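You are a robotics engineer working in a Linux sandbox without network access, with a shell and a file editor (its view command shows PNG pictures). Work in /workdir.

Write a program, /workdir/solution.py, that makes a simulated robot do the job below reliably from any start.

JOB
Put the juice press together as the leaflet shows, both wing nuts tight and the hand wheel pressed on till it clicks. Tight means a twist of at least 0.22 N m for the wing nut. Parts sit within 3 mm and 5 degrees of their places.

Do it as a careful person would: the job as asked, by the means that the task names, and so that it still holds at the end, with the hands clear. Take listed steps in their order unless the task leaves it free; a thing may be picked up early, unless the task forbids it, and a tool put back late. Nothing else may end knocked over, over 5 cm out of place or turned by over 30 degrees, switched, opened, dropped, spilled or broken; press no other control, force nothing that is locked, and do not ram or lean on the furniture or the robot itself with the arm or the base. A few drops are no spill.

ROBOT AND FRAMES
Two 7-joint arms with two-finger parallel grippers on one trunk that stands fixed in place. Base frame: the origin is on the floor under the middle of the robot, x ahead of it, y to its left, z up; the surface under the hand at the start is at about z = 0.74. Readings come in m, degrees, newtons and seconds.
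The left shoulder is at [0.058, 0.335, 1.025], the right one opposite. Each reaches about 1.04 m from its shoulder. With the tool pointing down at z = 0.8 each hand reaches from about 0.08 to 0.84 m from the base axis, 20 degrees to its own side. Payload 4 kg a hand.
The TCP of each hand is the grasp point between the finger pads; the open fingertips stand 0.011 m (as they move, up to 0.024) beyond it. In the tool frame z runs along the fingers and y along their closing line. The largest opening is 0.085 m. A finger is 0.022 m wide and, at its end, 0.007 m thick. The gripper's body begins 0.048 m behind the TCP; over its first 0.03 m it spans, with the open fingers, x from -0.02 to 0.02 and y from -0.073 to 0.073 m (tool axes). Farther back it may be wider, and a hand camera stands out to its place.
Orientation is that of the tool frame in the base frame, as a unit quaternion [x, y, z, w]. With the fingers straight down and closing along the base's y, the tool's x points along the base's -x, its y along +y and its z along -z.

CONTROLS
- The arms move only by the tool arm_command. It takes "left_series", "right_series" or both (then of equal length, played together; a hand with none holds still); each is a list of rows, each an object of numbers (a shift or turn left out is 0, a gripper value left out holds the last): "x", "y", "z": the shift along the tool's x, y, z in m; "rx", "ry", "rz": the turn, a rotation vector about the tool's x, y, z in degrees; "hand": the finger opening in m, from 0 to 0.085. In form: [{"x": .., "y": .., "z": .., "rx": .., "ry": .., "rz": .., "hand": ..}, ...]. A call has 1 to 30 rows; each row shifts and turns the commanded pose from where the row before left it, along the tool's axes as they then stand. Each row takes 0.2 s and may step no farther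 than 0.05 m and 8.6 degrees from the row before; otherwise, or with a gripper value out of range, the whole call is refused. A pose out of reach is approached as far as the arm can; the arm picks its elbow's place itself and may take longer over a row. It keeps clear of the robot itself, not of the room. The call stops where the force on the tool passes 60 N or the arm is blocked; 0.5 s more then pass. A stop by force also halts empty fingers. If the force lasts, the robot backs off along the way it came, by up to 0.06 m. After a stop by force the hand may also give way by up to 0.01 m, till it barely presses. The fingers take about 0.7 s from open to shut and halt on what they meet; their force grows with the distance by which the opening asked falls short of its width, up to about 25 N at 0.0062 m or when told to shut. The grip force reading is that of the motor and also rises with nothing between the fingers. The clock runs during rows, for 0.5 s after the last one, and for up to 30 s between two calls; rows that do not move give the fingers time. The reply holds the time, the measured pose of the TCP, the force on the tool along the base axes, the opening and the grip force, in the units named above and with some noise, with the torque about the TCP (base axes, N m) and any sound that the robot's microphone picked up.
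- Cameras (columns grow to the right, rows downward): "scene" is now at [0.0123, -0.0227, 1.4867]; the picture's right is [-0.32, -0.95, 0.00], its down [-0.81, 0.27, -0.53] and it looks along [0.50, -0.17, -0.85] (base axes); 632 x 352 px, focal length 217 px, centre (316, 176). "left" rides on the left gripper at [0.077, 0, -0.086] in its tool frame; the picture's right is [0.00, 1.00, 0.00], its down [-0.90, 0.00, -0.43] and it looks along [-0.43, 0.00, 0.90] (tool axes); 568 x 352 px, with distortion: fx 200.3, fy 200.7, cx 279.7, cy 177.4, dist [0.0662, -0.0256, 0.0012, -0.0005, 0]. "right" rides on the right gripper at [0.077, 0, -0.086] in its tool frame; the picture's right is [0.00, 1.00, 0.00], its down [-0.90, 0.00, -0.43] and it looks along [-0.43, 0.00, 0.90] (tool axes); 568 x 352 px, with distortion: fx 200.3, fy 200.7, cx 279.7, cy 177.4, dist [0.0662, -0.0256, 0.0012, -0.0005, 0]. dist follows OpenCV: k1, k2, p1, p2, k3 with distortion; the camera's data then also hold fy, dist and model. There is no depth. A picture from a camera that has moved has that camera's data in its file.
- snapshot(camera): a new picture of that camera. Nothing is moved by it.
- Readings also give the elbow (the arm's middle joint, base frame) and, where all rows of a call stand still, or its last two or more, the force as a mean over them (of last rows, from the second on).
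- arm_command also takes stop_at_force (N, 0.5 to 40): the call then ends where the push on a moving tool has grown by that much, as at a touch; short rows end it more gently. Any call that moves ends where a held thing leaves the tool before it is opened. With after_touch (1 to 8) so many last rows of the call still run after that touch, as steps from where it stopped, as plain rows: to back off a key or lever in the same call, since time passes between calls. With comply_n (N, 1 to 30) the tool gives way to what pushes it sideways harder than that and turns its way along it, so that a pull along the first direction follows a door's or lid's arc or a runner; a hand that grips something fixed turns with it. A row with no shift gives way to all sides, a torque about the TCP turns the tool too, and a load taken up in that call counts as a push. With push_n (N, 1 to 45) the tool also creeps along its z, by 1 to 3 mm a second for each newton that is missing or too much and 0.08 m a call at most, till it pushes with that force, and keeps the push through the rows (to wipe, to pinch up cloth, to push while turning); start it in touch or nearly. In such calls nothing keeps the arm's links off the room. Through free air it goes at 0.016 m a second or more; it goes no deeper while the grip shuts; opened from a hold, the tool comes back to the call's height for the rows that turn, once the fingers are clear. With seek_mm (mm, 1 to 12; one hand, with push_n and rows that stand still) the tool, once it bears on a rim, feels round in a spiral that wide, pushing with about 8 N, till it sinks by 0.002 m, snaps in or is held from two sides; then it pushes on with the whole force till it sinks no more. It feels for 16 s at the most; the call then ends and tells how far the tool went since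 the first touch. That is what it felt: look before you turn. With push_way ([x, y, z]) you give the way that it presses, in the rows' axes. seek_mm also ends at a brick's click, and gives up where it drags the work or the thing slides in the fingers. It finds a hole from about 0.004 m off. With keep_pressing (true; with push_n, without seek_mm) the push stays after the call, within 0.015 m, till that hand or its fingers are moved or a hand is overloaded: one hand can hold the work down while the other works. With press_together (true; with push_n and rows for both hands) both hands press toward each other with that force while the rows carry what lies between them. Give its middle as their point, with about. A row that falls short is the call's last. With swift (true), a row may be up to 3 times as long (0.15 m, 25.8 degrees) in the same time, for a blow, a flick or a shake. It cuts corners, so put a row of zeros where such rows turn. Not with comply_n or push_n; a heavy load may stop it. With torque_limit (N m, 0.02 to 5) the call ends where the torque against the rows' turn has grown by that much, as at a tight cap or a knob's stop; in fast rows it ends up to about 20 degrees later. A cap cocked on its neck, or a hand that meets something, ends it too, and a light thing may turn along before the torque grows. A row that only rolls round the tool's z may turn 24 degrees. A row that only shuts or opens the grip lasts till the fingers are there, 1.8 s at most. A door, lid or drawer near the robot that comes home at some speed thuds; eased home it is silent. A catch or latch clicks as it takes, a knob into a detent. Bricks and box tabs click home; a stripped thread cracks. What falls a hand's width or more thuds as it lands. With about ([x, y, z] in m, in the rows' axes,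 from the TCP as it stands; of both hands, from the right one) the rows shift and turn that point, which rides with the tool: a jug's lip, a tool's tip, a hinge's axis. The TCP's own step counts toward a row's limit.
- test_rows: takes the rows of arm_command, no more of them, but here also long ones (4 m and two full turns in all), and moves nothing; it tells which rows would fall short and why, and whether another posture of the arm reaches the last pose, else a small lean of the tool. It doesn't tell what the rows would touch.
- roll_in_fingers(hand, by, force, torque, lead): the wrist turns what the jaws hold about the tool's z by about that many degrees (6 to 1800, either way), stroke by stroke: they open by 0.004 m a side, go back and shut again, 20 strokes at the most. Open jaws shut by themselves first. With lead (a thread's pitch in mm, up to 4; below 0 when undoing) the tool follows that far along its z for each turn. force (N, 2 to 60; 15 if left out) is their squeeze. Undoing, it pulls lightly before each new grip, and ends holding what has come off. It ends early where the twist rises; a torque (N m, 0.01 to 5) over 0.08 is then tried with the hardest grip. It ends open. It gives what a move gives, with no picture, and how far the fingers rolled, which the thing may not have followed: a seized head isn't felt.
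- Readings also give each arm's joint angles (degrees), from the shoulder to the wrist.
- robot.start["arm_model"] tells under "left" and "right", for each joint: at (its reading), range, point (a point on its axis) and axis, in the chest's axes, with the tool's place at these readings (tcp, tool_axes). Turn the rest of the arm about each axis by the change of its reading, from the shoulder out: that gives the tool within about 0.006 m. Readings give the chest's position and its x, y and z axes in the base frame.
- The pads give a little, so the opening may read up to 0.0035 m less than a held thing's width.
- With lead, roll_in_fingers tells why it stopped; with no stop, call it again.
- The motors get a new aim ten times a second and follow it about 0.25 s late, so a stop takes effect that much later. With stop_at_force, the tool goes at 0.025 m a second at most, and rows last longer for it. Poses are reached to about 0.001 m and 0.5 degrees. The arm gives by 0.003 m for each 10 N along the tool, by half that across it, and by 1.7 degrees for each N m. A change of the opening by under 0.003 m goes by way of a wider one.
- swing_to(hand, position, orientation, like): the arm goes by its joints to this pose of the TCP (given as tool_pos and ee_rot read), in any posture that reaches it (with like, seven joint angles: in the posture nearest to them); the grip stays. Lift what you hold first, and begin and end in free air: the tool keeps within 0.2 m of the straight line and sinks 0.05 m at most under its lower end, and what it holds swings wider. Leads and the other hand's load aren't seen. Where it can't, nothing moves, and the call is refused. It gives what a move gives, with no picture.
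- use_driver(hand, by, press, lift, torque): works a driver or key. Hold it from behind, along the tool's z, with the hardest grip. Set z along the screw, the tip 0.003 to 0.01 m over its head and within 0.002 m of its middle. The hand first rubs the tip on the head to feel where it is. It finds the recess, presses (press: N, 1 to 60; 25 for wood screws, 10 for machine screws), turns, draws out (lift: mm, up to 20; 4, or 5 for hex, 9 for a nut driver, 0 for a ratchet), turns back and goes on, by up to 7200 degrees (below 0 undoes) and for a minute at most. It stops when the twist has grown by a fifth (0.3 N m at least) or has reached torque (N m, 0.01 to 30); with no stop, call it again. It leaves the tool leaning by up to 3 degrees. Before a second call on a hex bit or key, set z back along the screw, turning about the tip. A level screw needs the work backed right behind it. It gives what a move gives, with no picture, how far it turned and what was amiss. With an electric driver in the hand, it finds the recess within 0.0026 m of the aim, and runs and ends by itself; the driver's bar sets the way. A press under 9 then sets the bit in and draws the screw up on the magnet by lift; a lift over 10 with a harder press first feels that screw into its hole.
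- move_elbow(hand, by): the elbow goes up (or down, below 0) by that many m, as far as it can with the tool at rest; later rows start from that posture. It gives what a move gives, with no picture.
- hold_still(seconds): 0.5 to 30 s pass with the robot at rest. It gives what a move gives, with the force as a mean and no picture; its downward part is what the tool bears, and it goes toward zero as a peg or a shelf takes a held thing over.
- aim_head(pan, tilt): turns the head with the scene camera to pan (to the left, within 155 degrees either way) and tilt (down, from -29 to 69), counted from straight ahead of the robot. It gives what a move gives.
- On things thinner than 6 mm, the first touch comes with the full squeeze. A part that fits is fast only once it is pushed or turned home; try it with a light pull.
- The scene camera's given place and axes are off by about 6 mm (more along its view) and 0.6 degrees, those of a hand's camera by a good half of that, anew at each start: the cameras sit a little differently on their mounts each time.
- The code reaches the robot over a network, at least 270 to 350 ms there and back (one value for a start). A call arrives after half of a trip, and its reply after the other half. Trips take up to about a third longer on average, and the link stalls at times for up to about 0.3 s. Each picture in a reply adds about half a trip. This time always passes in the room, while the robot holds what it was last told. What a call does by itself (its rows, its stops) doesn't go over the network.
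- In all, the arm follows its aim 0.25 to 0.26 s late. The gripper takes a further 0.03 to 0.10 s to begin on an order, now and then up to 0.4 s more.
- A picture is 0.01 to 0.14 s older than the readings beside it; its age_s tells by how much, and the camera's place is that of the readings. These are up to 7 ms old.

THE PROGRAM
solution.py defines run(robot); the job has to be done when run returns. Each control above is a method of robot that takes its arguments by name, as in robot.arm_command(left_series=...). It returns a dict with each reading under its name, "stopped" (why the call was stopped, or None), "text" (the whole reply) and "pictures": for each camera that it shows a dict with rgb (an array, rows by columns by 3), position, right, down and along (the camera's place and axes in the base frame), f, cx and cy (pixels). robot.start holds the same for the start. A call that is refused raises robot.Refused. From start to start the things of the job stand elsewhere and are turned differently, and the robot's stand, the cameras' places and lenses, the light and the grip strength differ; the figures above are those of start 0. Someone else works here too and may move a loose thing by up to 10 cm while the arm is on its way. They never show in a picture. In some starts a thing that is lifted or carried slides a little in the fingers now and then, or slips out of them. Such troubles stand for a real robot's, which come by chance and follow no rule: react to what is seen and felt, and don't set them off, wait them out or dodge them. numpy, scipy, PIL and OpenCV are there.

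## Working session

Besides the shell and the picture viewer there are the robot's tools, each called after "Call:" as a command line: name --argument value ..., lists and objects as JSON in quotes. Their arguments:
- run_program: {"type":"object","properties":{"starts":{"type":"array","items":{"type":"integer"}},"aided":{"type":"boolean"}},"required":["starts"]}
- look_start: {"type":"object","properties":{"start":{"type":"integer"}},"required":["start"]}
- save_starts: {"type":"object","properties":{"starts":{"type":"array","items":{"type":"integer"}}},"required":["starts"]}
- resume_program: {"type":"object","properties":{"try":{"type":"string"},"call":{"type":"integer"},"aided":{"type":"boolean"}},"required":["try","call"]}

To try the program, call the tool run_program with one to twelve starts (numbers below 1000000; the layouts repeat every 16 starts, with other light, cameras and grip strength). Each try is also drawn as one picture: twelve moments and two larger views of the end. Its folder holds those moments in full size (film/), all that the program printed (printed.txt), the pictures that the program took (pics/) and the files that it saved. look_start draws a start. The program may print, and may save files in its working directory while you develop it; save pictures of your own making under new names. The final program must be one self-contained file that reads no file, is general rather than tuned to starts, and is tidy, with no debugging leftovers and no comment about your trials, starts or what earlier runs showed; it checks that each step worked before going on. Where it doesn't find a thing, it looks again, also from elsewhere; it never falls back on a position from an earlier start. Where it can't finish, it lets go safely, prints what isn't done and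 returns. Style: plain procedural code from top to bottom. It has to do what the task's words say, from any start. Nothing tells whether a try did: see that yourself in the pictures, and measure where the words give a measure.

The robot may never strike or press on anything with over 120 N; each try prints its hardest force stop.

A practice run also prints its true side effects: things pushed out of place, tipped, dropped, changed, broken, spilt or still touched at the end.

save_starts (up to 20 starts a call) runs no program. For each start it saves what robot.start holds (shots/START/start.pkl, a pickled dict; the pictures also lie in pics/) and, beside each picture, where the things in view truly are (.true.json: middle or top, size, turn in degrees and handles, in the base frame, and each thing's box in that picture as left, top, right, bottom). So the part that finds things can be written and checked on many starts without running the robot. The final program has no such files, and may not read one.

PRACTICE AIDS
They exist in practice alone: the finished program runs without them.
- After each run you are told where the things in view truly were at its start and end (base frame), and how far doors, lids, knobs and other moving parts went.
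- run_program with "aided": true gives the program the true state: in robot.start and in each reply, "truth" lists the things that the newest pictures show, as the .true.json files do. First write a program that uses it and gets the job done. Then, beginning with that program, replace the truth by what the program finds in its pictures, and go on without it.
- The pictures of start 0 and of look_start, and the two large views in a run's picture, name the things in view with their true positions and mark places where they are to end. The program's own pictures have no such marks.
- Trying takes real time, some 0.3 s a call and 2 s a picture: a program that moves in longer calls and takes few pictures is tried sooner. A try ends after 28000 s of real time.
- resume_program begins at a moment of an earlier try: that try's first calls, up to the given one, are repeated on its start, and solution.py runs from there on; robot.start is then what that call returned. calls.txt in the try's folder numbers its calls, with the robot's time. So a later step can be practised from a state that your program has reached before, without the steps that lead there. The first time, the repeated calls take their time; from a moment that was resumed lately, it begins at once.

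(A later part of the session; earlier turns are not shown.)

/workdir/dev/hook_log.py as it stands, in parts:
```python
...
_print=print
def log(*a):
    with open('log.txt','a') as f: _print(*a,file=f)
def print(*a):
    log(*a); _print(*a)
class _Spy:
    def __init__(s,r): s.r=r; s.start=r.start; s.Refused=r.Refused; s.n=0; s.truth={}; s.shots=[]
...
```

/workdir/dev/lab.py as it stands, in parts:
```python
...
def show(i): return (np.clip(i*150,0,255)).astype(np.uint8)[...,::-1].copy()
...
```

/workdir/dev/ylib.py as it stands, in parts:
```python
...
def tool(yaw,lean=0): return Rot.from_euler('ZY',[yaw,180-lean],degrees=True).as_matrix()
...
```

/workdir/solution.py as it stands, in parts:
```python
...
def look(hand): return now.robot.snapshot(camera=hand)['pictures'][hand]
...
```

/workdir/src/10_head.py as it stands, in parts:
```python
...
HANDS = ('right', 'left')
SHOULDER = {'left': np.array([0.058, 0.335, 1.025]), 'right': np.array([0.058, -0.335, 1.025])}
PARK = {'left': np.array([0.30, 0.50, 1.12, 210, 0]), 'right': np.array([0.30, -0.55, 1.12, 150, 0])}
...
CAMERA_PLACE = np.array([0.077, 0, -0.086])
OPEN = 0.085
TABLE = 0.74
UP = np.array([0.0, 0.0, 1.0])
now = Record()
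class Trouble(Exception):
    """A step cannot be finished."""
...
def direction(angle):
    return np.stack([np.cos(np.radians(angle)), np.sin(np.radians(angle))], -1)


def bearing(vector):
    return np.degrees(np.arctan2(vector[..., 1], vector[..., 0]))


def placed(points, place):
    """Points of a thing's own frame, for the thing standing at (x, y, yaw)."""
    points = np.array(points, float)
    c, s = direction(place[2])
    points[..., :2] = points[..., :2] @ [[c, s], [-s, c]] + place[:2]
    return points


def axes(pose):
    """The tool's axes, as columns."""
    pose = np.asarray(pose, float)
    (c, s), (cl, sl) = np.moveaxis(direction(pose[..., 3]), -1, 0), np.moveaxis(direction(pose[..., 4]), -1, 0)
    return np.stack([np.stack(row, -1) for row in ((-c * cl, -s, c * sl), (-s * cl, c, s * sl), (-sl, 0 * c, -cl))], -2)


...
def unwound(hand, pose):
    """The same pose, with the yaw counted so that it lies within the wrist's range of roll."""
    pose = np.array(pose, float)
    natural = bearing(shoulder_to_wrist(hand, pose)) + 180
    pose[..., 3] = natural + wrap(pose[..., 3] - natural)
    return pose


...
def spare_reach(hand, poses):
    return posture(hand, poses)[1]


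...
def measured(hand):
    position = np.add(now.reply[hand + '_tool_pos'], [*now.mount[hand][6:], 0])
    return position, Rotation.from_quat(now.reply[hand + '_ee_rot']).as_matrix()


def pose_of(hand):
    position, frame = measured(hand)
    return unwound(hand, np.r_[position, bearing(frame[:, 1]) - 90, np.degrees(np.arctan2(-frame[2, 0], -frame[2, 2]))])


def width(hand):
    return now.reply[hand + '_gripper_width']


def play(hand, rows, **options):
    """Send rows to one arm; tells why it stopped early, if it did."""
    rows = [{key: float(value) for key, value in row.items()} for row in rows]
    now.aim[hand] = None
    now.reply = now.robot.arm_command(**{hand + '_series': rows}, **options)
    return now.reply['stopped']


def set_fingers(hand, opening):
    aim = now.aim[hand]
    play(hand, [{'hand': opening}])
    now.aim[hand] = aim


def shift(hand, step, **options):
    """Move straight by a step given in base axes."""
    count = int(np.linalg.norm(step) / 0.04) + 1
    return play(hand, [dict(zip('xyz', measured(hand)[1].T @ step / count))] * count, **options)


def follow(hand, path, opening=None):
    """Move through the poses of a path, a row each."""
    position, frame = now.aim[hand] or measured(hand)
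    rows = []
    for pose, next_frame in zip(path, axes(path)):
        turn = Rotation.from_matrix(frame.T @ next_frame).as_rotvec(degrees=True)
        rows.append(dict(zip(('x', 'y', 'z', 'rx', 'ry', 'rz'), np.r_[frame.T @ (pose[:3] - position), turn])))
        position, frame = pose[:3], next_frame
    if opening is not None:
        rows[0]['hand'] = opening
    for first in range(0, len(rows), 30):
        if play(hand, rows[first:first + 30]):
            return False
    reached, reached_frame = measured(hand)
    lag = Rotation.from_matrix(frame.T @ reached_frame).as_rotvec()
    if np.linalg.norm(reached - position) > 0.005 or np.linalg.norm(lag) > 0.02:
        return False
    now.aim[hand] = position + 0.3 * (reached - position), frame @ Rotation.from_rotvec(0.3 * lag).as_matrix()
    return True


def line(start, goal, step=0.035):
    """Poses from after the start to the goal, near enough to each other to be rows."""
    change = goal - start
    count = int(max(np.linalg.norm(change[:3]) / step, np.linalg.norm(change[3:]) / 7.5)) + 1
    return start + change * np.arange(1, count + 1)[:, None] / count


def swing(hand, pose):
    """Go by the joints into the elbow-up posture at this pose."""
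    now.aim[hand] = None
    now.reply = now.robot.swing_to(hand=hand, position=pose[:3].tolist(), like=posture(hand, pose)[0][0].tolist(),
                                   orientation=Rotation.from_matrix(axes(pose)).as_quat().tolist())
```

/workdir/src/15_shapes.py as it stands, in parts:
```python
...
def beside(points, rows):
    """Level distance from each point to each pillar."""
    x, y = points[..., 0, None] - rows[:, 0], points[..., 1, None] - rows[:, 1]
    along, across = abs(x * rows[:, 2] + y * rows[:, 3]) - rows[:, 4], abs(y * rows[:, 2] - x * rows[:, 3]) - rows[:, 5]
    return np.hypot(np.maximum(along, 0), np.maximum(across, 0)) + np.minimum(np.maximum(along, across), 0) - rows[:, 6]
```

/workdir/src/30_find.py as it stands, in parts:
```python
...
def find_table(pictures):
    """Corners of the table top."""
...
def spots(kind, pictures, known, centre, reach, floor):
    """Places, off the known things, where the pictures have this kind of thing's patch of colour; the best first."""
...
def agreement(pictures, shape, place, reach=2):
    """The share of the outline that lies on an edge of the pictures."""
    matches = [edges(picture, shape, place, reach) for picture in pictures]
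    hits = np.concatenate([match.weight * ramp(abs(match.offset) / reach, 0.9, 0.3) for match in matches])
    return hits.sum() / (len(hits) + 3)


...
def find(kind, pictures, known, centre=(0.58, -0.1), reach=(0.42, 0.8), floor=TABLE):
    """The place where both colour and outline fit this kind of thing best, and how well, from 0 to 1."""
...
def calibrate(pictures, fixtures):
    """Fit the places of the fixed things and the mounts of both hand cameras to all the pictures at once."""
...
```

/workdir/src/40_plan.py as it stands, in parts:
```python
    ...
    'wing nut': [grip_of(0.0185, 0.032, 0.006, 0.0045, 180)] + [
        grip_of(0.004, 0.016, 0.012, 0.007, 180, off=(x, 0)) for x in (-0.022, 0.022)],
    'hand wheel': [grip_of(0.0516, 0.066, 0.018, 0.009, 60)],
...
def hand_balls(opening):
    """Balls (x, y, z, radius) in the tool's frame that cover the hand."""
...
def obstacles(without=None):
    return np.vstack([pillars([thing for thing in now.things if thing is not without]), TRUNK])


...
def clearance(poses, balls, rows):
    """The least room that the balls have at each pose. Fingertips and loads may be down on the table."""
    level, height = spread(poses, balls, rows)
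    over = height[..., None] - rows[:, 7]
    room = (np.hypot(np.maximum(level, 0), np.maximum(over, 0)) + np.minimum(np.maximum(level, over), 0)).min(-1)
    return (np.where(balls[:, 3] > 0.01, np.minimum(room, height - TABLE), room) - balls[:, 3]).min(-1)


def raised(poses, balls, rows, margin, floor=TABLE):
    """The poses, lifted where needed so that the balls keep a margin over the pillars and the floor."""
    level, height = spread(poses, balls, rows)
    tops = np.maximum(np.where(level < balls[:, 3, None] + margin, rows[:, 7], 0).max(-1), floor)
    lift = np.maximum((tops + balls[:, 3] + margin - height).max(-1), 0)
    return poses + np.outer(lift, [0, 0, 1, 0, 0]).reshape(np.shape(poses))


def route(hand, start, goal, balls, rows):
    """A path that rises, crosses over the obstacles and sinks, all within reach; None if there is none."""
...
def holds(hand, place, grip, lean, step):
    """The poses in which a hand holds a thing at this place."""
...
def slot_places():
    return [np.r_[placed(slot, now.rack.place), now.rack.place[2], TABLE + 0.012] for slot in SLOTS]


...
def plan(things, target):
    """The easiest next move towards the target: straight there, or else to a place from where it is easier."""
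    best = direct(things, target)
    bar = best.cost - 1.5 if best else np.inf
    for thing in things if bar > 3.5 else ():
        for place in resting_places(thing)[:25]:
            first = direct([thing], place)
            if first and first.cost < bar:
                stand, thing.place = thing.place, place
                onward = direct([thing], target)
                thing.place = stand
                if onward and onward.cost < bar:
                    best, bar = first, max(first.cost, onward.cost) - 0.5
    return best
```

```bash
cd /workdir && sed -i 's/if bar > 3.5 else/if bar > 1.5 else/; s/for x in (-0.022, 0.022)/for x in (-0.0235, 0.0235)/' src/40_plan.py && cat > src/50_look.py <<'E'


# ---------------------------------------------------------------- going about and looking

SURVEY = {'right': [(0.36, -0.45), (0.58, -0.42), (0.56, -0.14), (0.36, -0.14)],
          'left': [(0.36, 0.42), (0.58, 0.36), (0.56, 0.1), (0.36, 0.1)]}
SURE = {'hoop': 0.35, 'press head': 0.3, 'drain plate': 0.25, 'hand wheel': 0.4, 'wing nut': 0.25, 'strainer': 0.55}


def lifted(pose, height):
    return pose + [0, 0, height, 0, 0]


def go(hand, pose, opening, way=None):
    """Take a hand over everything to a pose, with the other one out of the way. With a way, it carries its thing."""
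    if now.out not in (None, hand):
        go(now.out, PARK[now.out], OPEN)
    now.out = hand
    balls = np.vstack([hand_balls(way.grip.opening), way.load] if way else [hand_balls(opening), hand_balls(width(hand))])
    path = route(hand, pose_of(hand), unwound(hand, pose), balls, obstacles(way and way.thing))
    if path is None:
        raise Trouble(f'the {hand} hand has no clear path')
    if not follow(hand, path, opening):
        raise Trouble(f'the {hand} hand did not get where it was to go')


def view(hand, point, roll, lean, height):
    """A picture of a point, from as near to the wanted pose as the hand can reach."""
    outward = bearing(point[:2] - SHOULDER[hand][:2])
    pose = np.array([0, 0, height, outward + 180 + roll, lean])
    camera, sight = axes(pose) @ CAMERA_PLACE, axes(pose) @ [-0.28, 0, 0.96]
    pose[:2] = (point - camera - sight * (point[2] - height - camera[2]) / sight[2])[:2]
    poses = unwound(hand, pose - np.outer(np.arange(0, 0.5, 0.01), [*direction(outward), 0, 0, 0]))
    poses = raised(poses, hand_balls(OPEN), obstacles(), 0.03)
    within = poses[spare_reach(hand, poses) > 0.008]
    if len(within):
        go(hand, within[0], OPEN)
    return look(hand)


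def survey():
    """Pictures of the whole table from high up."""
    pictures = []
    for hand in HANDS:
        for x, y in SURVEY[hand]:
            go(hand, np.array([x, y, 1.13, 180, -22]), OPEN)
            pictures.append(look(hand))
    return pictures


def add_thing(kind, place):
    now.things.append(Record(kind=kind, place=place, fitted=False))
    return now.things[-1]


def find_fixture(kind, pictures):
    found = spots(kind, pictures, now.things, (0.58, -0.1), (0.42, 0.8), TABLE)
    if not found or found[0][0] < 0.4:
        pictures += survey()
        found = spots(kind, pictures, now.things, (0.58, -0.1), (0.42, 0.8), TABLE)
    if not found or found[0][0] < 0.3:
        raise Trouble(f'the {kind} is not to be seen')
    return add_thing(kind, found[0][1])


def take_stock():
    """Find the fixed things, set the cameras right by them, and find the loose parts."""
    for hand in HANDS:
        swing(hand, PARK[hand])
    pictures = survey()
    now.table = find_table(pictures)
    now.base = find_fixture('base', pictures)
    find_fixture('leaflet', pictures)
    now.rack = find_fixture('rack', pictures)
    base, rack = (np.r_[thing.place[:2], TABLE + 0.05] for thing in (now.base, now.rack))
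    for point, roll, lean in ((rack, -70, 0), (rack, 0, -20), (rack, 80, 0), (base, 140, 0), (base, 70, 0), (base, 0, -25),
                              (base, -70, 0), (base, -140, 0)):
        pictures.append(view('left', point, roll, lean, 1.0))
    for point, roll, lean in ((base, -140, 0), (base, -70, -20), (base, 0, 0), (base, 70, -20), (base, 140, 0), (rack, 70, 0),
                              (rack, 0, -25)):
        pictures.append(view('right', point, roll, lean, 1.0))
    calibrate(pictures, [(now.base, SHAPES['base']), (now.rack, SHAPES['full rack'])])
    if agreement(pictures, SHAPES['base'], now.base.place) < 0.6:
        raise Trouble('the base is not seen clearly enough')
    for place in slot_places():
        add_thing('stave', place)
    for kind in ('hoop', 'press head', 'drain plate', 'hand wheel', 'wing nut', 'wing nut', 'strainer'):
        score, place = find(kind, pictures, now.things)
        if score < SURE[kind]:
            score, place = find(kind, survey(), now.things)
        if score < SURE[kind]:
            raise Trouble(f'the {kind} is not to be seen')
        add_thing(kind, place)


def still_there(hand, thing):
    """Look at a part from close by and correct its place."""
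    others = [other for other in now.things if other is not thing]
    score, place = find(thing.kind, [look(hand)], others, thing.place[:2], 0.012)
    if score < SURE[thing.kind] or np.linalg.norm(place[:2] - thing.place[:2]) > 0.02:
        return False
    thing.place = place
    return True


def look_for(hand, thing):
    """Find a part again: round its last place first, then on the whole table."""
    others = [other for other in now.things if other is not thing]
    pictures = [view(hand, thing.place[[0, 1, 3]], roll, lean, 1.0) for roll, lean in ((-70, 0), (0, -20), (70, 0))]
    score, place = find(thing.kind, pictures, others, thing.place[:2], 0.16)
    if score < SURE[thing.kind]:
        score, place = find(thing.kind, pictures + survey(), others)
    if score < SURE[thing.kind]:
        raise Trouble(f'the {thing.kind} is not to be seen')
    thing.place = place
E
cat > src/60_work.py <<'E'


# ---------------------------------------------------------------- picking up and setting down

def where(hand, point):
    """Where a point is that rides with the tool."""
    position, frame = measured(hand)
    return position + frame @ point


def lower(hand, point, goal, force):
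    """Centre a point of the tool over the goal and let it down till it is there or touches; tells how far above."""
    shift(hand, (goal - where(hand, point)) * [1, 1, 0] - 0.003 * UP)
    error, frame = goal - where(hand, point), measured(hand)[1]
    count = int(abs(error[2]) / 0.04) + 1
    steps = [error * [1, 1, 0] - 0.002 * UP] + [(error[2] + 0.002) * UP / count] * count
    play(hand, [dict(zip('xyz', frame.T @ step)) for step in steps], stop_at_force=force)
    return where(hand, point)[2] - goal[2]


def holding(way):
    return abs(width(way.hand) - way.grip.span + 0.0005) < 0.0033


def let_go(way):
    """Open the fingers and draw them off the thing."""
    set_fingers(way.hand, way.grip.opening)
    shift(way.hand, (top_of(way.thing.kind) - way.grip.pinch + way.grip.deep + 0.012) * UP)


def top_of(kind):
    return max(solid[6] for solid in SHAPES[kind].bulk)


def slide_out(way):
    """Draw a thing sideways from under what hangs over it."""
    steps = (np.arange(0, 0.07, 0.003)[:, None, None] * direction(np.arange(0, 360, 15))).reshape(-1, 2)
    poses = way.pick + np.pad(steps, ((0, 0), (0, 3)))
    rows = way.rows[beside(way.pick[:2], way.rows) < 0.25]
    free = np.minimum(clearance(poses, way.load, rows) - 0.004, clearance(poses, hand_balls(way.grip.span), rows)) > 0
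    if free.argmax():
        shift(way.hand, 0.0015 * UP)
        shift(way.hand, np.r_[steps[free.argmax()], 0], stop_at_force=12)


def pick_up(way):
    """Grip a thing and lift it a little; tells whether the hand has it."""
    hand, thing, grip = way.hand, way.thing, way.grip
    if thing.kind == 'stave':
        go(hand, raised(way.pick, hand_balls(grip.opening), obstacles(), 0.012), grip.opening)
    else:
        go(hand, raised(lifted(way.pick, 0.06), hand_balls(OPEN), obstacles(), 0.012), OPEN)
        if not still_there(hand, thing):
            look_for(hand, thing)
            return False
        way.pick = min(holds(hand, thing.place, grip, way.pick[4], grip.step), key=lambda pose: abs(pose[3] - way.pick[3]))
        set_fingers(hand, grip.opening)
    above = lifted(way.pick, top_of(thing.kind) - grip.pinch + grip.deep + 0.01)
    if not follow(hand, line(pose_of(hand), above)):
        raise Trouble(f'the way to the {thing.kind} is blocked')
    gap = lower(hand, np.zeros(3), way.pick[:3], 5)
    if gap > 0.004:
        shift(hand, 0.03 * UP)
        return False
    if now.reply['stopped']:
        shift(hand, 0.001 * UP)
    position, frame = measured(hand)
    way.point = (thing.place[[0, 1, 3]] - position) @ frame
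    way.point[1] = -grip.off[1]
    set_fingers(hand, 0)
    if not holding(way):
        let_go(way)
        return False
    if thing.kind != 'stave':
        slide_out(way)
    shift(hand, 0.02 * UP)
    return holding(way)


def set_down(way):
    """Carry the thing over its target and let it down till it bears; tells how far above the target that is."""
    hand = way.hand
    entry = lifted(raised(way.put, way.load, way.rows, 0.009), 0.003)
    go(hand, entry, 0, way)
    if not holding(way):
        raise Trouble(f'the {way.thing.kind} was lost on the way')
    return lower(hand, way.point, way.target[[0, 1, 3]] - 0.005 * UP, 4) - 0.005


def feel_in(way, force):
    """Feel round for the way in; tells how far above the target the thing then is."""
    play(way.hand, [{'x': 0}] * 3, push_n=force, seek_mm=3)
    return where(way.hand, way.point)[2] - way.target[3]


def seat(way):
    if set_down(way) > 0.003 and feel_in(way, 8) > 0.003:
        raise Trouble(f'the {way.thing.kind} does not go in')


def press_on(way):
    """Push the hand wheel onto the spindle till it clicks, and try it with a light pull."""
    set_down(way)
    feel_in(way, 25)
    shift(way.hand, 0.004 * UP, stop_at_force=4)


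def screw_on(way):
    """Start a wing nut on its stud and run it down, half a turn to a grip, till it is tight."""
    hand = way.hand
    middle = bearing(way.put[:2] - SHOULDER[hand][:2]) + 180
    way.put[3] = middle + 150
    set_down(way)
    for _ in range(4):
        play(hand, [{'rz': 15}] * 4, push_n=4, torque_limit=0.2)
    if not shift(hand, 0.003 * UP, stop_at_force=4):
        raise Trouble('the wing nut does not take the thread')
    for stroke in range(24):
        pose = np.r_[way.target[:2], pose_of(hand)[2:4], 0]
        set_fingers(hand, 0.052)
        follow(hand, [pose])
        play(hand, [{'rz': -22.5}] * 8)
        set_fingers(hand, 0)
        if play(hand, [{'rz': 22.5, 'z': 0.00125 / 16}] * 8, torque_limit=0.12):
            play(hand, [{'rz': 3}] * 20, torque_limit=0.2)
            return
    raise Trouble('the wing nut does not get tight')


def fit_part(kind, x, y, yaw, height, finish=seat):
    """Take a loose part of this kind to a place given in the base's frame."""
    target = np.r_[placed((x, y), now.base.place), now.base.place[2] + yaw, TABLE + height]
    for attempt in range(6):
        way = plan([thing for thing in now.things if thing.kind == kind and not thing.fitted], target)
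        if way is None:
            raise Trouble(f'no hand can take the {kind} to its place')
        if pick_up(way):
            (finish if way.target is target else seat)(way)
            way.thing.place, way.thing.fitted = way.target.copy(), way.target is target
            if kind == 'wing nut':
                way.thing.place[2] = pose_of(way.hand)[3]
            let_go(way)
            if way.thing.fitted:
                return
    raise Trouble(f'the {kind} could not be picked up')


def run(robot):
    now.robot, now.reply, now.things, now.out = robot, robot.start, [], None
    now.aim = {hand: None for hand in HANDS}
    now.mount = {hand: np.zeros(8) for hand in HANDS}
    now.grey = {hand: np.full(3, 160.0) for hand in HANDS}
    take_stock()
    fit_part('drain plate', 0, 0, 0, 0.028)
    fit_part('strainer', -SOCKET, 0, 0, 0.022)
    for angle in (-90, 90, -60, -120, -30, -150, 0, 180, 30, 150, 60, 120):
        fit_part('stave', *POCKET * direction(angle), angle + 90, 0.028)
    fit_part('hoop', 0, 0, 0, 0.118)
    fit_part('press head', 0, 0, 90, 0.100)
    for side in (-POST, POST):
        fit_part('wing nut', 0, side, 0, 0.192, screw_on)
    fit_part('hand wheel', 0, 0, 0, 0.205, press_on)
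    go(now.out, PARK[now.out], OPEN)
E
cat > dev/hook_main.py <<'E'

import traceback
def _wrap(name,show):
    f=globals()[name]
    def g(*a,**k):
        r=f(*a,**k); log('   #',name,show(r,*a)); return r
    globals()[name]=g
_wrap('plan',lambda w,*a: w and f'{w.thing.kind} {w.hand} cost {w.cost:.2f} span {w.grip.span} from {w.thing.place} to {w.target} pick {w.pick} put {w.put}')
_wrap('find',lambda r,*a:(a[0],round(float(r[0]),2),r[1]))
_wrap('lower',lambda r,h,p,g,f:f'gap {r*1000:.1f} off {(where(h,p)-g)[:2]*1000}')
_wrap('feel_in',lambda r,w,f:f'gap {r*1000:.1f} off {(where(w.hand,w.point)[:2]-w.target[:2])*1000}')
_wrap('calibrate',lambda r,*a:(now.mount,now.base.place,now.rack.place))
def _save():
    pickle.dump({k:v for k,v in vars(now).items() if k not in('robot','reply')},open(f'state_{now.robot.n}.pkl','wb'))
_fit=fit_part
def fit_part(*a,**k):
    _save(); print(f'== [{now.robot.n}] t{now.reply["time"]:.0f}',a[0],np.round(a[1:4],3)); return _fit(*a,**k)
_run=run
def run(robot):
    try: _run(_Spy(robot))
    except Exception: print(traceback.format_exc()[-700:])
E
cat > dev/mk.sh <<'E'
#!/bin/bash
cd /workdir; cat src/*.py dev/hook_log.py dev/hook_main.py "$@" > solution.py; python -c "import ast;ast.parse(open('solution.py').read())"
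E
chmod +x dev/mk.sh
python - <<'E'
s=open('/workdir/src/10_head.py').read()
s=s.replace('''    if opening is not None:
        rows[0]['hand'] = opening
''','''    if opening is not None:
        summit = np.argmax(path[:, 2] > path[:, 2].max() - 0.005)
        rows[summit if opening > width(hand) else 0]['hand'] = opening
''')
s=s.replace('''    """Move through the poses of a path, a row each."""
''','''    """Move through the poses of a path, a row each. The fingers open wider only once they are up."""
    path = np.array(path)
''')
open('/workdir/src/10_head.py','w').write(s)
s=open('/workdir/dev/hook_log.py').read()
s=s.replace("def print(*a):\n    log(*a); _print(*a)","def print(*a):\n    log(*a)\n    if not str(a[0]).startswith('=='): _print(*a)")
open('/workdir/dev/hook_log.py','w').write(s)
E
dev/mk.sh; grep -n "now.robot.swing_to" -A2 src/10_head.py
```

```text
162:    now.reply = now.robot.swing_to(hand=hand, position=pose[:3].tolist(), like=posture(hand, pose)[0][0].tolist(),
163-                                   orientation=Rotation.from_matrix(axes(pose)).as_quat().tolist())
164-
```

Call:
run_program --starts '[0,2,11,13]' --aided true

```text
start 0: the program ran to its end; ended at 761 s after 315 calls; force stops 0; side effects: press nut is still touched; picture: runs/011_start0/film.png
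truly, at the start (base frame, m): drain plate middle [0.311, 0.102, 0.755], turned 132.0 degrees; juice strainer middle [0.473, 0.278, 0.757], turned 44.0 degrees; oak stave middle [0.464, 0.09, 0.802], turned -62.0 degrees; oak stave middle [0.482, 0.055, 0.802], turned -62.0 degrees; oak stave middle [0.501, 0.019, 0.802], turned -62.0 degrees; oak stave middle [0.52, -0.016, 0.802], turned -62.0 degrees; oak stave middle [0.539, -0.051, 0.802], turned -62.0 degrees; oak stave middle [0.558, -0.087, 0.802], turned -62.0 degrees; oak stave middle [0.525, 0.123, 0.802], turned -62.0 degrees; oak stave middle [0.544, 0.088, 0.802], turned -62.0 degrees; oak stave middle [0.563, 0.052, 0.802], turned -62.0 degrees; oak stave middle [0.582, 0.017, 0.802], turned -62.0 degrees; oak stave middle [0.601, -0.018, 0.802], turned -62.0 degrees; oak stave middle [0.619, -0.054, 0.802], turned -62.0 degrees; basket hoop middle [0.311, -0.398, 0.749], turned 9.0 degrees; press head middle [0.536, -0.463, 0.798], turned 61.0 degrees
truly, at the end (base frame, m): drain plate middle [0.471, -0.26, 0.783], turned 87.0 degrees; juice strainer middle [0.364, -0.261, 0.779], turned 59.0 degrees; oak stave middle [0.501, -0.314, 0.818], turned -150.0 degrees; oak stave middle [0.524, -0.292, 0.818], turned -120.0 degrees; oak stave middle [0.532, -0.261, 0.818], turned -90.0 degrees; oak stave middle [0.417, -0.23, 0.818], turned -120.0 degrees; oak stave middle [0.439, -0.313, 0.818], turned 150.0 degrees; oak stave middle [0.416, -0.29, 0.818], turned -60.0 degrees; oak stave middle [0.409, -0.26, 0.818], turned -90.0 degrees; oak stave middle [0.439, -0.206, 0.818], turned -149.0 degrees; oak stave middle [0.47, -0.198, 0.818], turned 0.0 degrees; basket hoop middle [0.472, -0.259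, 0.864], turned 22.0 degrees; press head middle [0.47, -0.261, 0.898], turned 90.0 degrees; wing nut middle [0.47, -0.372, 0.943], turned 17.0 degrees; wing nut middle [0.47, -0.148, 0.945], turned 112.0 degrees; hand wheel middle [0.284, -0.585, 0.754], turned -177.0 degrees
e 970, in run
    fit_part('wing nut', 0, side, 0, 0.192, screw_on)
    ~~~~~~~~^^^^^^^^^^^^^^^^^^^^^^^^^^^^^^^^^^^^^^^^^
  File "solution.py", line 1023, in fit_part
    _save(); print(f'== [{now.robot.n}] t{now.reply["time"]:.0f}',a[0],np.round(a[1:4],3)); return _fit(*a,**k)
                                                                                                   ~~~~^^^^^^^^
  File "solution.py", line 947, in fit_part
    (finish if way.target is target else seat)(way)
    ~~~~~~~~~~~~~~~~~~~~~~~~~~~~~~~~~~~~~~~~~~^^^^^
  File "solution.py", line 926, in screw_on
    raise Trouble('the wing nut does not take the thread')
<run_path>.Trouble: the wing nut does not take the thread

start 2: the program ran to its end; ended at 155 s after 68 calls; force stops 0; side effects: none; picture: runs/011_start2/film.png
truly, at the start (base frame, m): drain plate middle [0.288, 0.223, 0.755], turned 94.0 degrees; juice strainer middle [0.504, -0.023, 0.757], turned -111.0 degrees; oak stave middle [0.468, 0.274, 0.802], turned -95.0 degrees; oak stave middle [0.465, 0.234, 0.802], turned -95.0 degrees; oak stave middle [0.462, 0.194, 0.802], turned -95.0 degrees; oak stave middle [0.459, 0.154, 0.802], turned -95.0 degrees; oak stave middle [0.456, 0.114, 0.802], turned -95.0 degrees; oak stave middle [0.452, 0.074, 0.802], turned -95.0 degrees; oak stave middle [0.538, 0.268, 0.802], turned -95.0 degrees; oak stave middle [0.535, 0.228, 0.802], turned -95.0 degrees; oak stave middle [0.532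, 0.188, 0.802], turned -95.0 degrees; oak stave middle [0.528, 0.148, 0.802], turned -95.0 degrees; oak stave middle [0.525, 0.109, 0.802], turned -95.0 degrees; oak stave middle [0.522, 0.069, 0.802], turned -95.0 degrees; basket hoop middle [0.324, -0.293, 0.749], turned -95.0 degrees; press head middle [0.501, -0.41, 0.798], turned -105.0 degrees
truly, at the end (base frame, m): drain plate middle [0.47, -0.16, 0.783], turned 50.0 degrees; juice strainer middle [0.504, -0.023, 0.757], turned -111.0 degrees; oak stave middle [0.468, 0.274, 0.802], turned -95.0 degrees; oak stave middle [0.465, 0.234, 0.802], turned -95.0 degrees; oak stave middle [0.462, 0.194, 0.802], turned -95.0 degrees; oak stave middle [0.459, 0.154, 0.802], turned -95.0 degrees; oak stave middle [0.456, 0.114, 0.802], turned -95.0 degrees; oak stave middle [0.452, 0.074, 0.802], turned -95.0 degrees; oak stave middle [0.538, 0.268, 0.802], turned -95.0 degrees; oak stave middle [0.535, 0.228, 0.802], turned -95.0 degrees; oak stave middle [0.532, 0.188, 0.802], turned -95.0 degrees; oak stave middle [0.528, 0.148, 0.802], turned -95.0 degrees; oak stave middle [0.525, 0.109, 0.802], turned -95.0 degrees; oak stave middle [0.522, 0.069, 0.802], turned -95.0 degrees; basket hoop middle [0.324, -0.293, 0.749], turned -95.0 degrees; press head middle [0.501, -0.41, 0.798], turned -105.0 degrees
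    try: _run(_Spy(robot))
         ~~~~^^^^^^^^^^^^^
  File "solution.py", line 964, in run
    fit_part('strainer', -SOCKET, 0, 0, 0.022)
    ~~~~~~~~^^^^^^^^^^^^^^^^^^^^^^^^^^^^^^^^^^
  File "solution.py", line 1023, in fit_part
    _save(); print(f'== [{now.robot.n}] t{now.reply["time"]:.0f}',a[0],np.round(a[1:4],3)); return _fit(*a,**k)
                                                                                                   ~~~~^^^^^^^^
  File "solution.py", line 946, in fit_part
    if pick_up(way):
       ~~~~~~~^^^^^
  File "solution.py", line 869, in pick_up
    raise Trouble(f'the way to the {thing.kind} is blocked')
<run_path>.Trouble: the way to the strainer is blocked

start 11: the program ran to its end; ended at 180 s after 77 calls; force stops 0; side effects: none; picture: runs/011_start11/film.png
truly, at the start (base frame, m): drain plate middle [0.398, -0.132, 0.755], turned -29.0 degrees; juice strainer middle [0.297, 0.002, 0.757], turned -63.0 degrees; oak stave middle [0.474, 0.198, 0.802], turned -92.0 degrees; oak stave middle [0.473, 0.158, 0.802], turned -92.0 degrees; oak stave middle [0.471, 0.118, 0.802], turned -92.0 degrees; oak stave middle [0.47, 0.078, 0.802], turned -92.0 degrees; oak stave middle [0.469, 0.038, 0.802], turned -92.0 degrees; oak stave middle [0.468, -0.002, 0.802], turned -92.0 degrees; oak stave middle [0.544, 0.197, 0.802], turned -92.0 degrees; oak stave middle [0.542, 0.157, 0.802], turned -92.0 degrees; oak stave middle [0.541, 0.117, 0.802], turned -92.0 degrees; oak stave middle [0.54, 0.077, 0.802], turned -92.0 degrees; oak stave middle [0.539, 0.037, 0.802], turned -92.0 degrees; oak stave middle [0.538, -0.003, 0.802], turned -92.0 degrees; basket hoop middle [0.326, -0.43, 0.749], turned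 104.0 degrees; press head middle [0.593, -0.425, 0.798], turned 97.0 degrees
truly, at the end (base frame, m): drain plate middle [0.469, -0.211, 0.783], turned -44.0 degrees; juice strainer middle [0.261, 0.146, 0.755], turned 155.0 degrees; oak stave middle [0.474, 0.198, 0.802], turned -92.0 degrees; oak stave middle [0.473, 0.158, 0.802], turned -92.0 degrees; oak stave middle [0.471, 0.118, 0.802], turned -92.0 degrees; oak stave middle [0.47, 0.078, 0.802], turned -92.0 degrees; oak stave middle [0.469, 0.038, 0.802], turned -92.0 degrees; oak stave middle [0.468, -0.002, 0.802], turned -92.0 degrees; oak stave middle [0.544, 0.197, 0.802], turned -92.0 degrees; oak stave middle [0.542, 0.157, 0.802], turned -92.0 degrees; oak stave middle [0.541, 0.117, 0.802], turned -92.0 degrees; oak stave middle [0.54, 0.077, 0.802], turned -92.0 degrees; oak stave middle [0.539, 0.037, 0.802], turned -92.0 degrees; oak stave middle [0.538, -0.003, 0.802], turned -92.0 degrees; basket hoop middle [0.326, -0.43, 0.749], turned 104.0 degrees; press head middle [0.593, -0.425, 0.798], turned 97.0 degrees
',a[0],np.round(a[1:4],3)); return _fit(*a,**k)
                                                                                                   ~~~~^^^^^^^^
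  File "solution.py", line 947, in fit_part
    (finish if way.target is target else seat)(way)
    ~~~~~~~~~~~~~~~~~~~~~~~~~~~~~~~~~~~~~~~~~~^^^^^
  File "solution.py", line 906, in seat
    if set_down(way) > 0.003 and feel_in(way, 8) > 0.003:
       ~~~~~~~~^^^^^
  File "solution.py", line 893, in set_down
    go(hand, entry, 0, way)
    ~~^^^^^^^^^^^^^^^^^^^^^
  File "solution.py", line 718, in go
    raise Trouble(f'the {hand} hand did not get where it was to go')
<run_path>.Trouble: the right hand did not get where it was to go

start 13: the program ran to its end; ended at 160 s after 63 calls; force stops 0; side effects: press grid is still touched; picture: runs/011_start13/film.png
truly, at the start (base frame, m): drain plate middle [0.436, 0.092, 0.755], turned -106.0 degrees; juice strainer middle [0.371, -0.078, 0.757], turned -150.0 degrees; oak stave middle [0.555, 0.145, 0.802], turned -90.0 degrees; oak stave middle [0.555, 0.105, 0.802], turned -90.0 degrees; oak stave middle [0.555, 0.065, 0.802], turned -90.0 degrees; oak stave middle [0.555, 0.025, 0.802], turned -90.0 degrees; oak stave middle [0.555, -0.015, 0.802], turned -90.0 degrees; oak stave middle [0.555, -0.055, 0.802], turned -90.0 degrees; oak stave middle [0.625, 0.145, 0.802], turned -90.0 degrees; oak stave middle [0.625, 0.105, 0.802], turned -90.0 degrees; oak stave middle [0.625, 0.065, 0.802], turned -90.0 degrees; oak stave middle [0.625, 0.025, 0.802], turned -90.0 degrees; oak stave middle [0.625, -0.015, 0.802], turned -90.0 degrees; oak stave middle [0.625, -0.055, 0.802], turned -90.0 degrees; basket hoop middle [0.525, -0.491, 0.749], turned 148.0 degrees; press head middle [0.713, -0.675, 0.798], turned 97.0 degrees
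truly, at the end (base frame, m): drain plate middle [0.571, -0.257, 0.783], turned -129.0 degrees; juice strainer middle [0.371, -0.078, 0.757], turned -150.0 degrees; oak stave middle [0.555, 0.145, 0.802], turned -90.0 degrees; oak stave middle [0.555, 0.105, 0.802], turned -90.0 degrees; oak stave middle [0.555, 0.065, 0.802], turned -90.0 degrees; oak stave middle [0.555, 0.025, 0.802], turned -90.0 degrees; oak stave middle [0.555, -0.015, 0.802], turned -90.0 degrees; oak stave middle [0.555, -0.055, 0.802], turned -90.0 degrees; oak stave middle [0.625, 0.145, 0.802], turned -90.0 degrees; oak stave middle [0.625, 0.105, 0.802], turned -90.0 degrees; oak stave middle [0.625, 0.065, 0.802], turned -90.0 degrees; oak stave middle [0.625, 0.025, 0.802], turned -90.0 degrees; oak stave middle [0.625, -0.015, 0.802], turned -90.0 degrees; oak stave middle [0.625, -0.055, 0.802], turned -90.0 degrees; basket hoop middle [0.525, -0.491, 0.749], turned 148.0 degrees; press head middle [0.713, -0.675, 0.798], turned 97.0 degrees
^^^^^^
  File "solution.py", line 963, in run
    fit_part('drain plate', 0, 0, 0, 0.028)
    ~~~~~~~~^^^^^^^^^^^^^^^^^^^^^^^^^^^^^^^
  File "solution.py", line 1023, in fit_part
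    _save(); print(f'== [{now.robot.n}] t{now.reply["time"]:.0f}',a[0],np.round(a[1:4],3)); return _fit(*a,**k)
                                                                                                   ~~~~^^^^^^^^
  File "solution.py", line 947, in fit_part
    (finish if way.target is target else seat)(way)
    ~~~~~~~~~~~~~~~~~~~~~~~~~~~~~~~~~~~~~~~~~~^^^^^
  File "solution.py", line 907, in seat
    raise Trouble(f'the {way.thing.kind} does not go in')
<run_path>.Trouble: the drain plate does not go in
```

```bash
cd /workdir; cat > dev/lg.sh <<'E'
#!/bin/bash
# lg.sh run from to
awk -v a=$2 -v b=${3:-99999} '{ if (match($0,/\[[0-9]+\]/) && RSTART<6) n=substr($0,RSTART+1,RLENGTH-2)+0; if (n>=a && n<=b) print }' runs/$1/log.txt | grep -v '^ *File\|^    [a-z~(_]\|^     ' | sed 's/ T\[[^]]*\]//; s/ q\[[^]]*\]//; s/  */ /g' | cut -c1-${4:-230}
E
chmod +x dev/lg.sh; echo S2; dev/lg.sh 011_start2 62; echo S11; dev/lg.sh 011_start11 53; echo S13; dev/lg.sh 011_start13 50
```

```text
S2
 [62] t146.2 g>lower r 469.7 -160.7 802.0 y210.3 l0.2 s-0.1 F[0.5,0.3,-0.1] w22.0 {'stop_at_force': 4} row 2: TOUCH 
 # lower gap 5.6 off [-0.0458 -0.7582]
 [63] t147.5 let_go>set_finge r 469.7 -160.7 802.0 y210.1 l0.1 s-0.0 F[-0.3,-0.8,0.2] w42.6 
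 [64] t148.6 fit_part>let_go r 468.4 -161.1 834.8 y210.3 l0.1 s-0.0 F[0.2,0.1,-0.8] w42.6 
== [64] t149 strainer [-0.107 0. 0. ]
 # plan strainer right cost 1.37 span 0.014 from [ 0.5037 -0.0231 0. 0.74 ] to [ 0.3633 -0.16 0.0279 0.762 ] pick [ 0.5061 -0.0217 0.7878 210. 8. ] put [ 0.3661 -0.16 0.8098 180.0279 8. ]
 [65] t151.8 pick_up>go r 507.5 -21.3 902.8 y209.8 l8.0 s-0.1 F[-0.2,-0.3,0.0] w85.0 
 [66] pic right
 # find ('strainer', 0.77, array([ 0.5037, -0.0231, 0. , 0.74 ]))
 [67] t153.8 pick_up>set_finge r 507.4 -21.4 902.8 y209.9 l7.8 s0.0 F[-0.2,0.6,-0.1] w31.5 
 [68] t155.2 fit_part>pick_up r 507.7 -21.2 820.3 y209.9 l8.0 s0.0 F[-1.7,-3.0,19.6] w31.5 
<run_path>.Trouble: the way to the strainer is blocked

S11
 [53] t133.2 pick_up>go l 396.5 -133.7 920.0 y134.8 l0.2 s0.1 F[0.8,0.0,0.8] w85.1 
 [54] pic left
 # find ('drain plate', 0.39, array([ 0.3976, -0.1324, 0. , 0.74 ]))
 [55] t135.1 pick_up>set_finge l 396.3 -133.4 920.4 y134.8 l0.1 s0.1 F[1.2,-0.1,-0.3] w42.6 
 [56] t136.9 fit_part>pick_up l 397.6 -131.7 804.7 y134.8 l0.1 s0.1 F[0.3,-0.7,0.3] w42.6 
 [57] t137.9 g>lower l 397.6 -131.7 801.2 y134.8 l0.2 s0.1 F[-0.7,-0.8,0.1] w42.6 
 [58] t140.0 g>lower l 396.7 -132.6 773.4 y134.8 l0.1 s0.1 F[-0.1,0.4,-0.9] w42.6 {'stop_at_force': 5} 
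 # lower gap 0.2 off [-0.6246 -0.7851]
 [59] t141.4 pick_up>set_finge l 396.9 -132.6 773.7 y134.8 l0.1 s0.1 F[-0.2,0.3,0.3] w21.7 
 [60] t142.5 pick_up>slide_out l 396.7 -132.3 774.4 y134.8 l0.1 s0.1 F[0.0,0.5,-0.2] w21.7 
 [61] t144.9 pick_up>slide_out l 369.8 -104.4 775.3 y134.8 l0.1 s0.1 F[-0.4,-0.5,0.1] w21.7 {'stop_at_force': 12} 
 [62] t146.0 fit_part>pick_up l 368.9 -104.4 794.8 y134.8 l0.1 s0.1 F[0.7,-0.8,-1.2] w21.7 
 [63] t149.1 set_down>go l 470.8 -211.8 826.5 y120.3 l-0.1 s-0.3 F[0.2,-0.5,-0.4] w21.7 
 [64] t150.2 g>lower l 469.5 -210.1 823.5 y120.3 l0.0 s-0.3 F[-0.5,0.6,-0.9] w21.7 
 [65] t152.3 g>lower l 469.3 -210.7 801.7 y120.3 l-0.0 s-0.2 F[0.0,1.1,0.6] w21.7 {'stop_at_force': 4} row 2: TOUCH 
 # lower gap 5.3 off [-0.6918 0.0801]
 [66] t153.6 let_go>set_finge l 469.3 -210.7 801.5 y120.3 l-0.0 s-0.2 F[-0.8,-0.8,-0.3] w41.7 
 [67] t154.7 fit_part>let_go l 469.2 -210.0 833.9 y120.3 l-0.0 s-0.2 F[-0.6,-0.2,-0.9] w41.7 
== [67] t155 strainer [-0.107 0. 0. ]
 # plan strainer right cost 0.57 span 0.014 from [0.2974 0.0009 0. 0.74 ] to [ 0.3636 -0.2113 0.0145 0.762 ] pick [ 0.2974 0.0009 0.7865 240. 0. ] put [ 0.3636 -0.2113 0.8085 180.0145 0. ]
 [68] t161.9 go>go l 300.9 500.7 1120.4 y209.7 l0.1 s0.2 F[0.7,0.3,-1.0] w85.3 
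 [69] t166.8 pick_up>go r 294.8 1.3 844.4 y240.0 l0.1 s0.2 F[-0.1,-0.4,-0.4] w85.1 
 [70] pic right
 # find ('strainer', 0.86, array([0.2973, 0.0011, 0. , 0.74 ]))
 [71] t168.9 pick_up>set_finge r 295.2 0.9 844.7 y240.4 l0.0 s0.3 F[-0.2,0.1,0.9] w32.1 
 [72] t170.2 fit_part>pick_up r 296.3 -0.1 807.6 y240.4 l0.1 s0.2 F[0.1,-0.4,0.5] w32.1 
 [73] t171.2 g>lower r 298.2 1.3 805.1 y240.4 l0.0 s0.3 F[0.0,0.9,0.3] w32.1 
 [74] t172.9 g>lower r 296.8 0.7 786.2 y240.4 l0.0 s0.3 F[-0.1,-0.1,-0.5] w32.1 {'stop_at_force': 5} 
 # lower gap -0.3 off [-0.7657 0.1727]
 [75] t174.3 pick_up>set_finge r 296.8 0.7 786.3 y240.4 l0.0 s0.3 F[-0.1,0.0,0.6] w13.4 
 [76] t175.4 fit_part>pick_up r 296.9 0.5 805.9 y240.4 l0.0 s0.3 F[-0.3,-0.3,0.8] w13.4 
 [77] t179.7 set_down>go r 363.1 -212.4 839.1 y179.8 l-0.0 s0.0 F[0.1,1.4,-0.6] w0.1 row 15: the held thing left the tool ['heard: thud, thud']
S13
 [50] t113.4 view>go r 525.1 -0.5 1000.0 y215.6 l-25.1 s-0.2 F[0.1,1.2,0.4] w85.5 
 [51] pic right
 # calibrate ({'right': array([-0.0027, 0.0014, 0.0068, -0.0025, -0.2736, -0.1229, 0.0005, -0.0002]), 'left': array([ 0.0023, 0.0013, 0.0016, -0.1837, 0.0957, -0.1276, -0.0005, 0.0002])}, array([ 0.5701, -0.2589, -0.0046, 0.74 ]),
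 # find ('hoop', 0.78, array([ 0.5247, -0.4899, 0. , 0.74 ]))
 # find ('press head', 0.55, array([ 0.7127, -0.673 , 96.7311, 0.74 ]))
 # find ('drain plate', 0.81, array([0.4358, 0.093 , 0. , 0.74 ]))
 # find ('hand wheel', 0.77, array([ 0.3683, -0.5716, 47.1898, 0.74 ]))
 # find ('wing nut', 0.58, array([ 0.7428, -0.0528, 119.0682, 0.74 ]))
 # find ('wing nut', 0.55, array([ 0.7593, -0.4141, 36.2497, 0.74 ]))
 # find ('strainer', 0.93, array([ 0.3707, -0.0765, 0. , 0.74 ]))
== [51] t113 drain plate [0 0 0]
 # plan drain plate right cost 0.03 span 0.0216 from [0.4358 0.093 0. 0.74 ] to [ 0.5701 -0.2589 -0.0046 0.768 ] pick [ 0.4358 0.093 0.7732 225. 0. ] put [ 0.5701 -0.2589 0.8012 194.9954 0. ]
 [52] t126.3 pick_up>go r 436.7 93.2 833.3 y225.0 l-0.3 s-0.0 F[0.8,0.1,-0.7] w85.5 
 [53] pic right
 # find ('drain plate', 0.78, array([0.4362, 0.0923, 0. , 0.74 ]))
 [54] t128.3 pick_up>set_finge r 436.9 93.0 833.4 y225.0 l-0.3 s-0.1 F[-0.3,0.1,-0.6] w41.7 
 [55] t129.3 fit_part>pick_up r 436.9 92.6 804.3 y225.0 l0.1 s0.1 F[0.1,0.5,0.1] w41.7 
 [56] t130.3 g>lower r 435.0 92.1 800.8 y225.0 l0.1 s0.1 F[0.0,-0.6,0.4] w41.7 
 [57] t132.4 g>lower r 435.5 92.5 773.5 y225.0 l0.1 s0.1 F[0.2,0.4,-0.2] w41.7 {'stop_at_force': 5} 
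 # lower gap 0.3 off [-0.1994 0.014 ]
 [58] t133.8 pick_up>set_finge r 435.6 92.5 774.0 y225.0 l0.1 s0.1 F[-0.3,-0.8,0.2] w21.6 
 [59] t134.9 fit_part>pick_up r 435.0 92.1 792.9 y225.0 l0.1 s0.1 F[-0.3,0.5,-0.8] w21.6 
 [60] t139.5 set_down>go r 569.2 -258.8 826.7 y195.1 l-0.4 s-0.1 F[0.4,-0.1,-0.9] w21.6 
 [61] t140.5 g>lower r 569.4 -258.0 823.1 y195.1 l-0.2 s0.0 F[-0.1,0.2,-0.2] w21.6 
 [62] t142.6 g>lower r 568.6 -259.0 806.1 y195.1 l-0.2 s0.0 F[0.5,0.1,0.3] w21.6 {'stop_at_force': 4} row 2: TOUCH 
 # lower gap 9.6 off [-0.6408 -0.1886]
 [63] t160.0 g>feel_in r 570.7 -256.9 805.6 y198.2 l-0.5 s-0.0 F[-0.7,-0.6,7.3] w21.6 {'push_n': 8, 'seek_mm': 3} ['the right tool went since the first touch: [0.0019, 0.0019, -0.0005]']
 # feel_in gap 4.1 off [1.577 2.0138]
^^^^^^
<run_path>.Trouble: the drain plate does not go in
```

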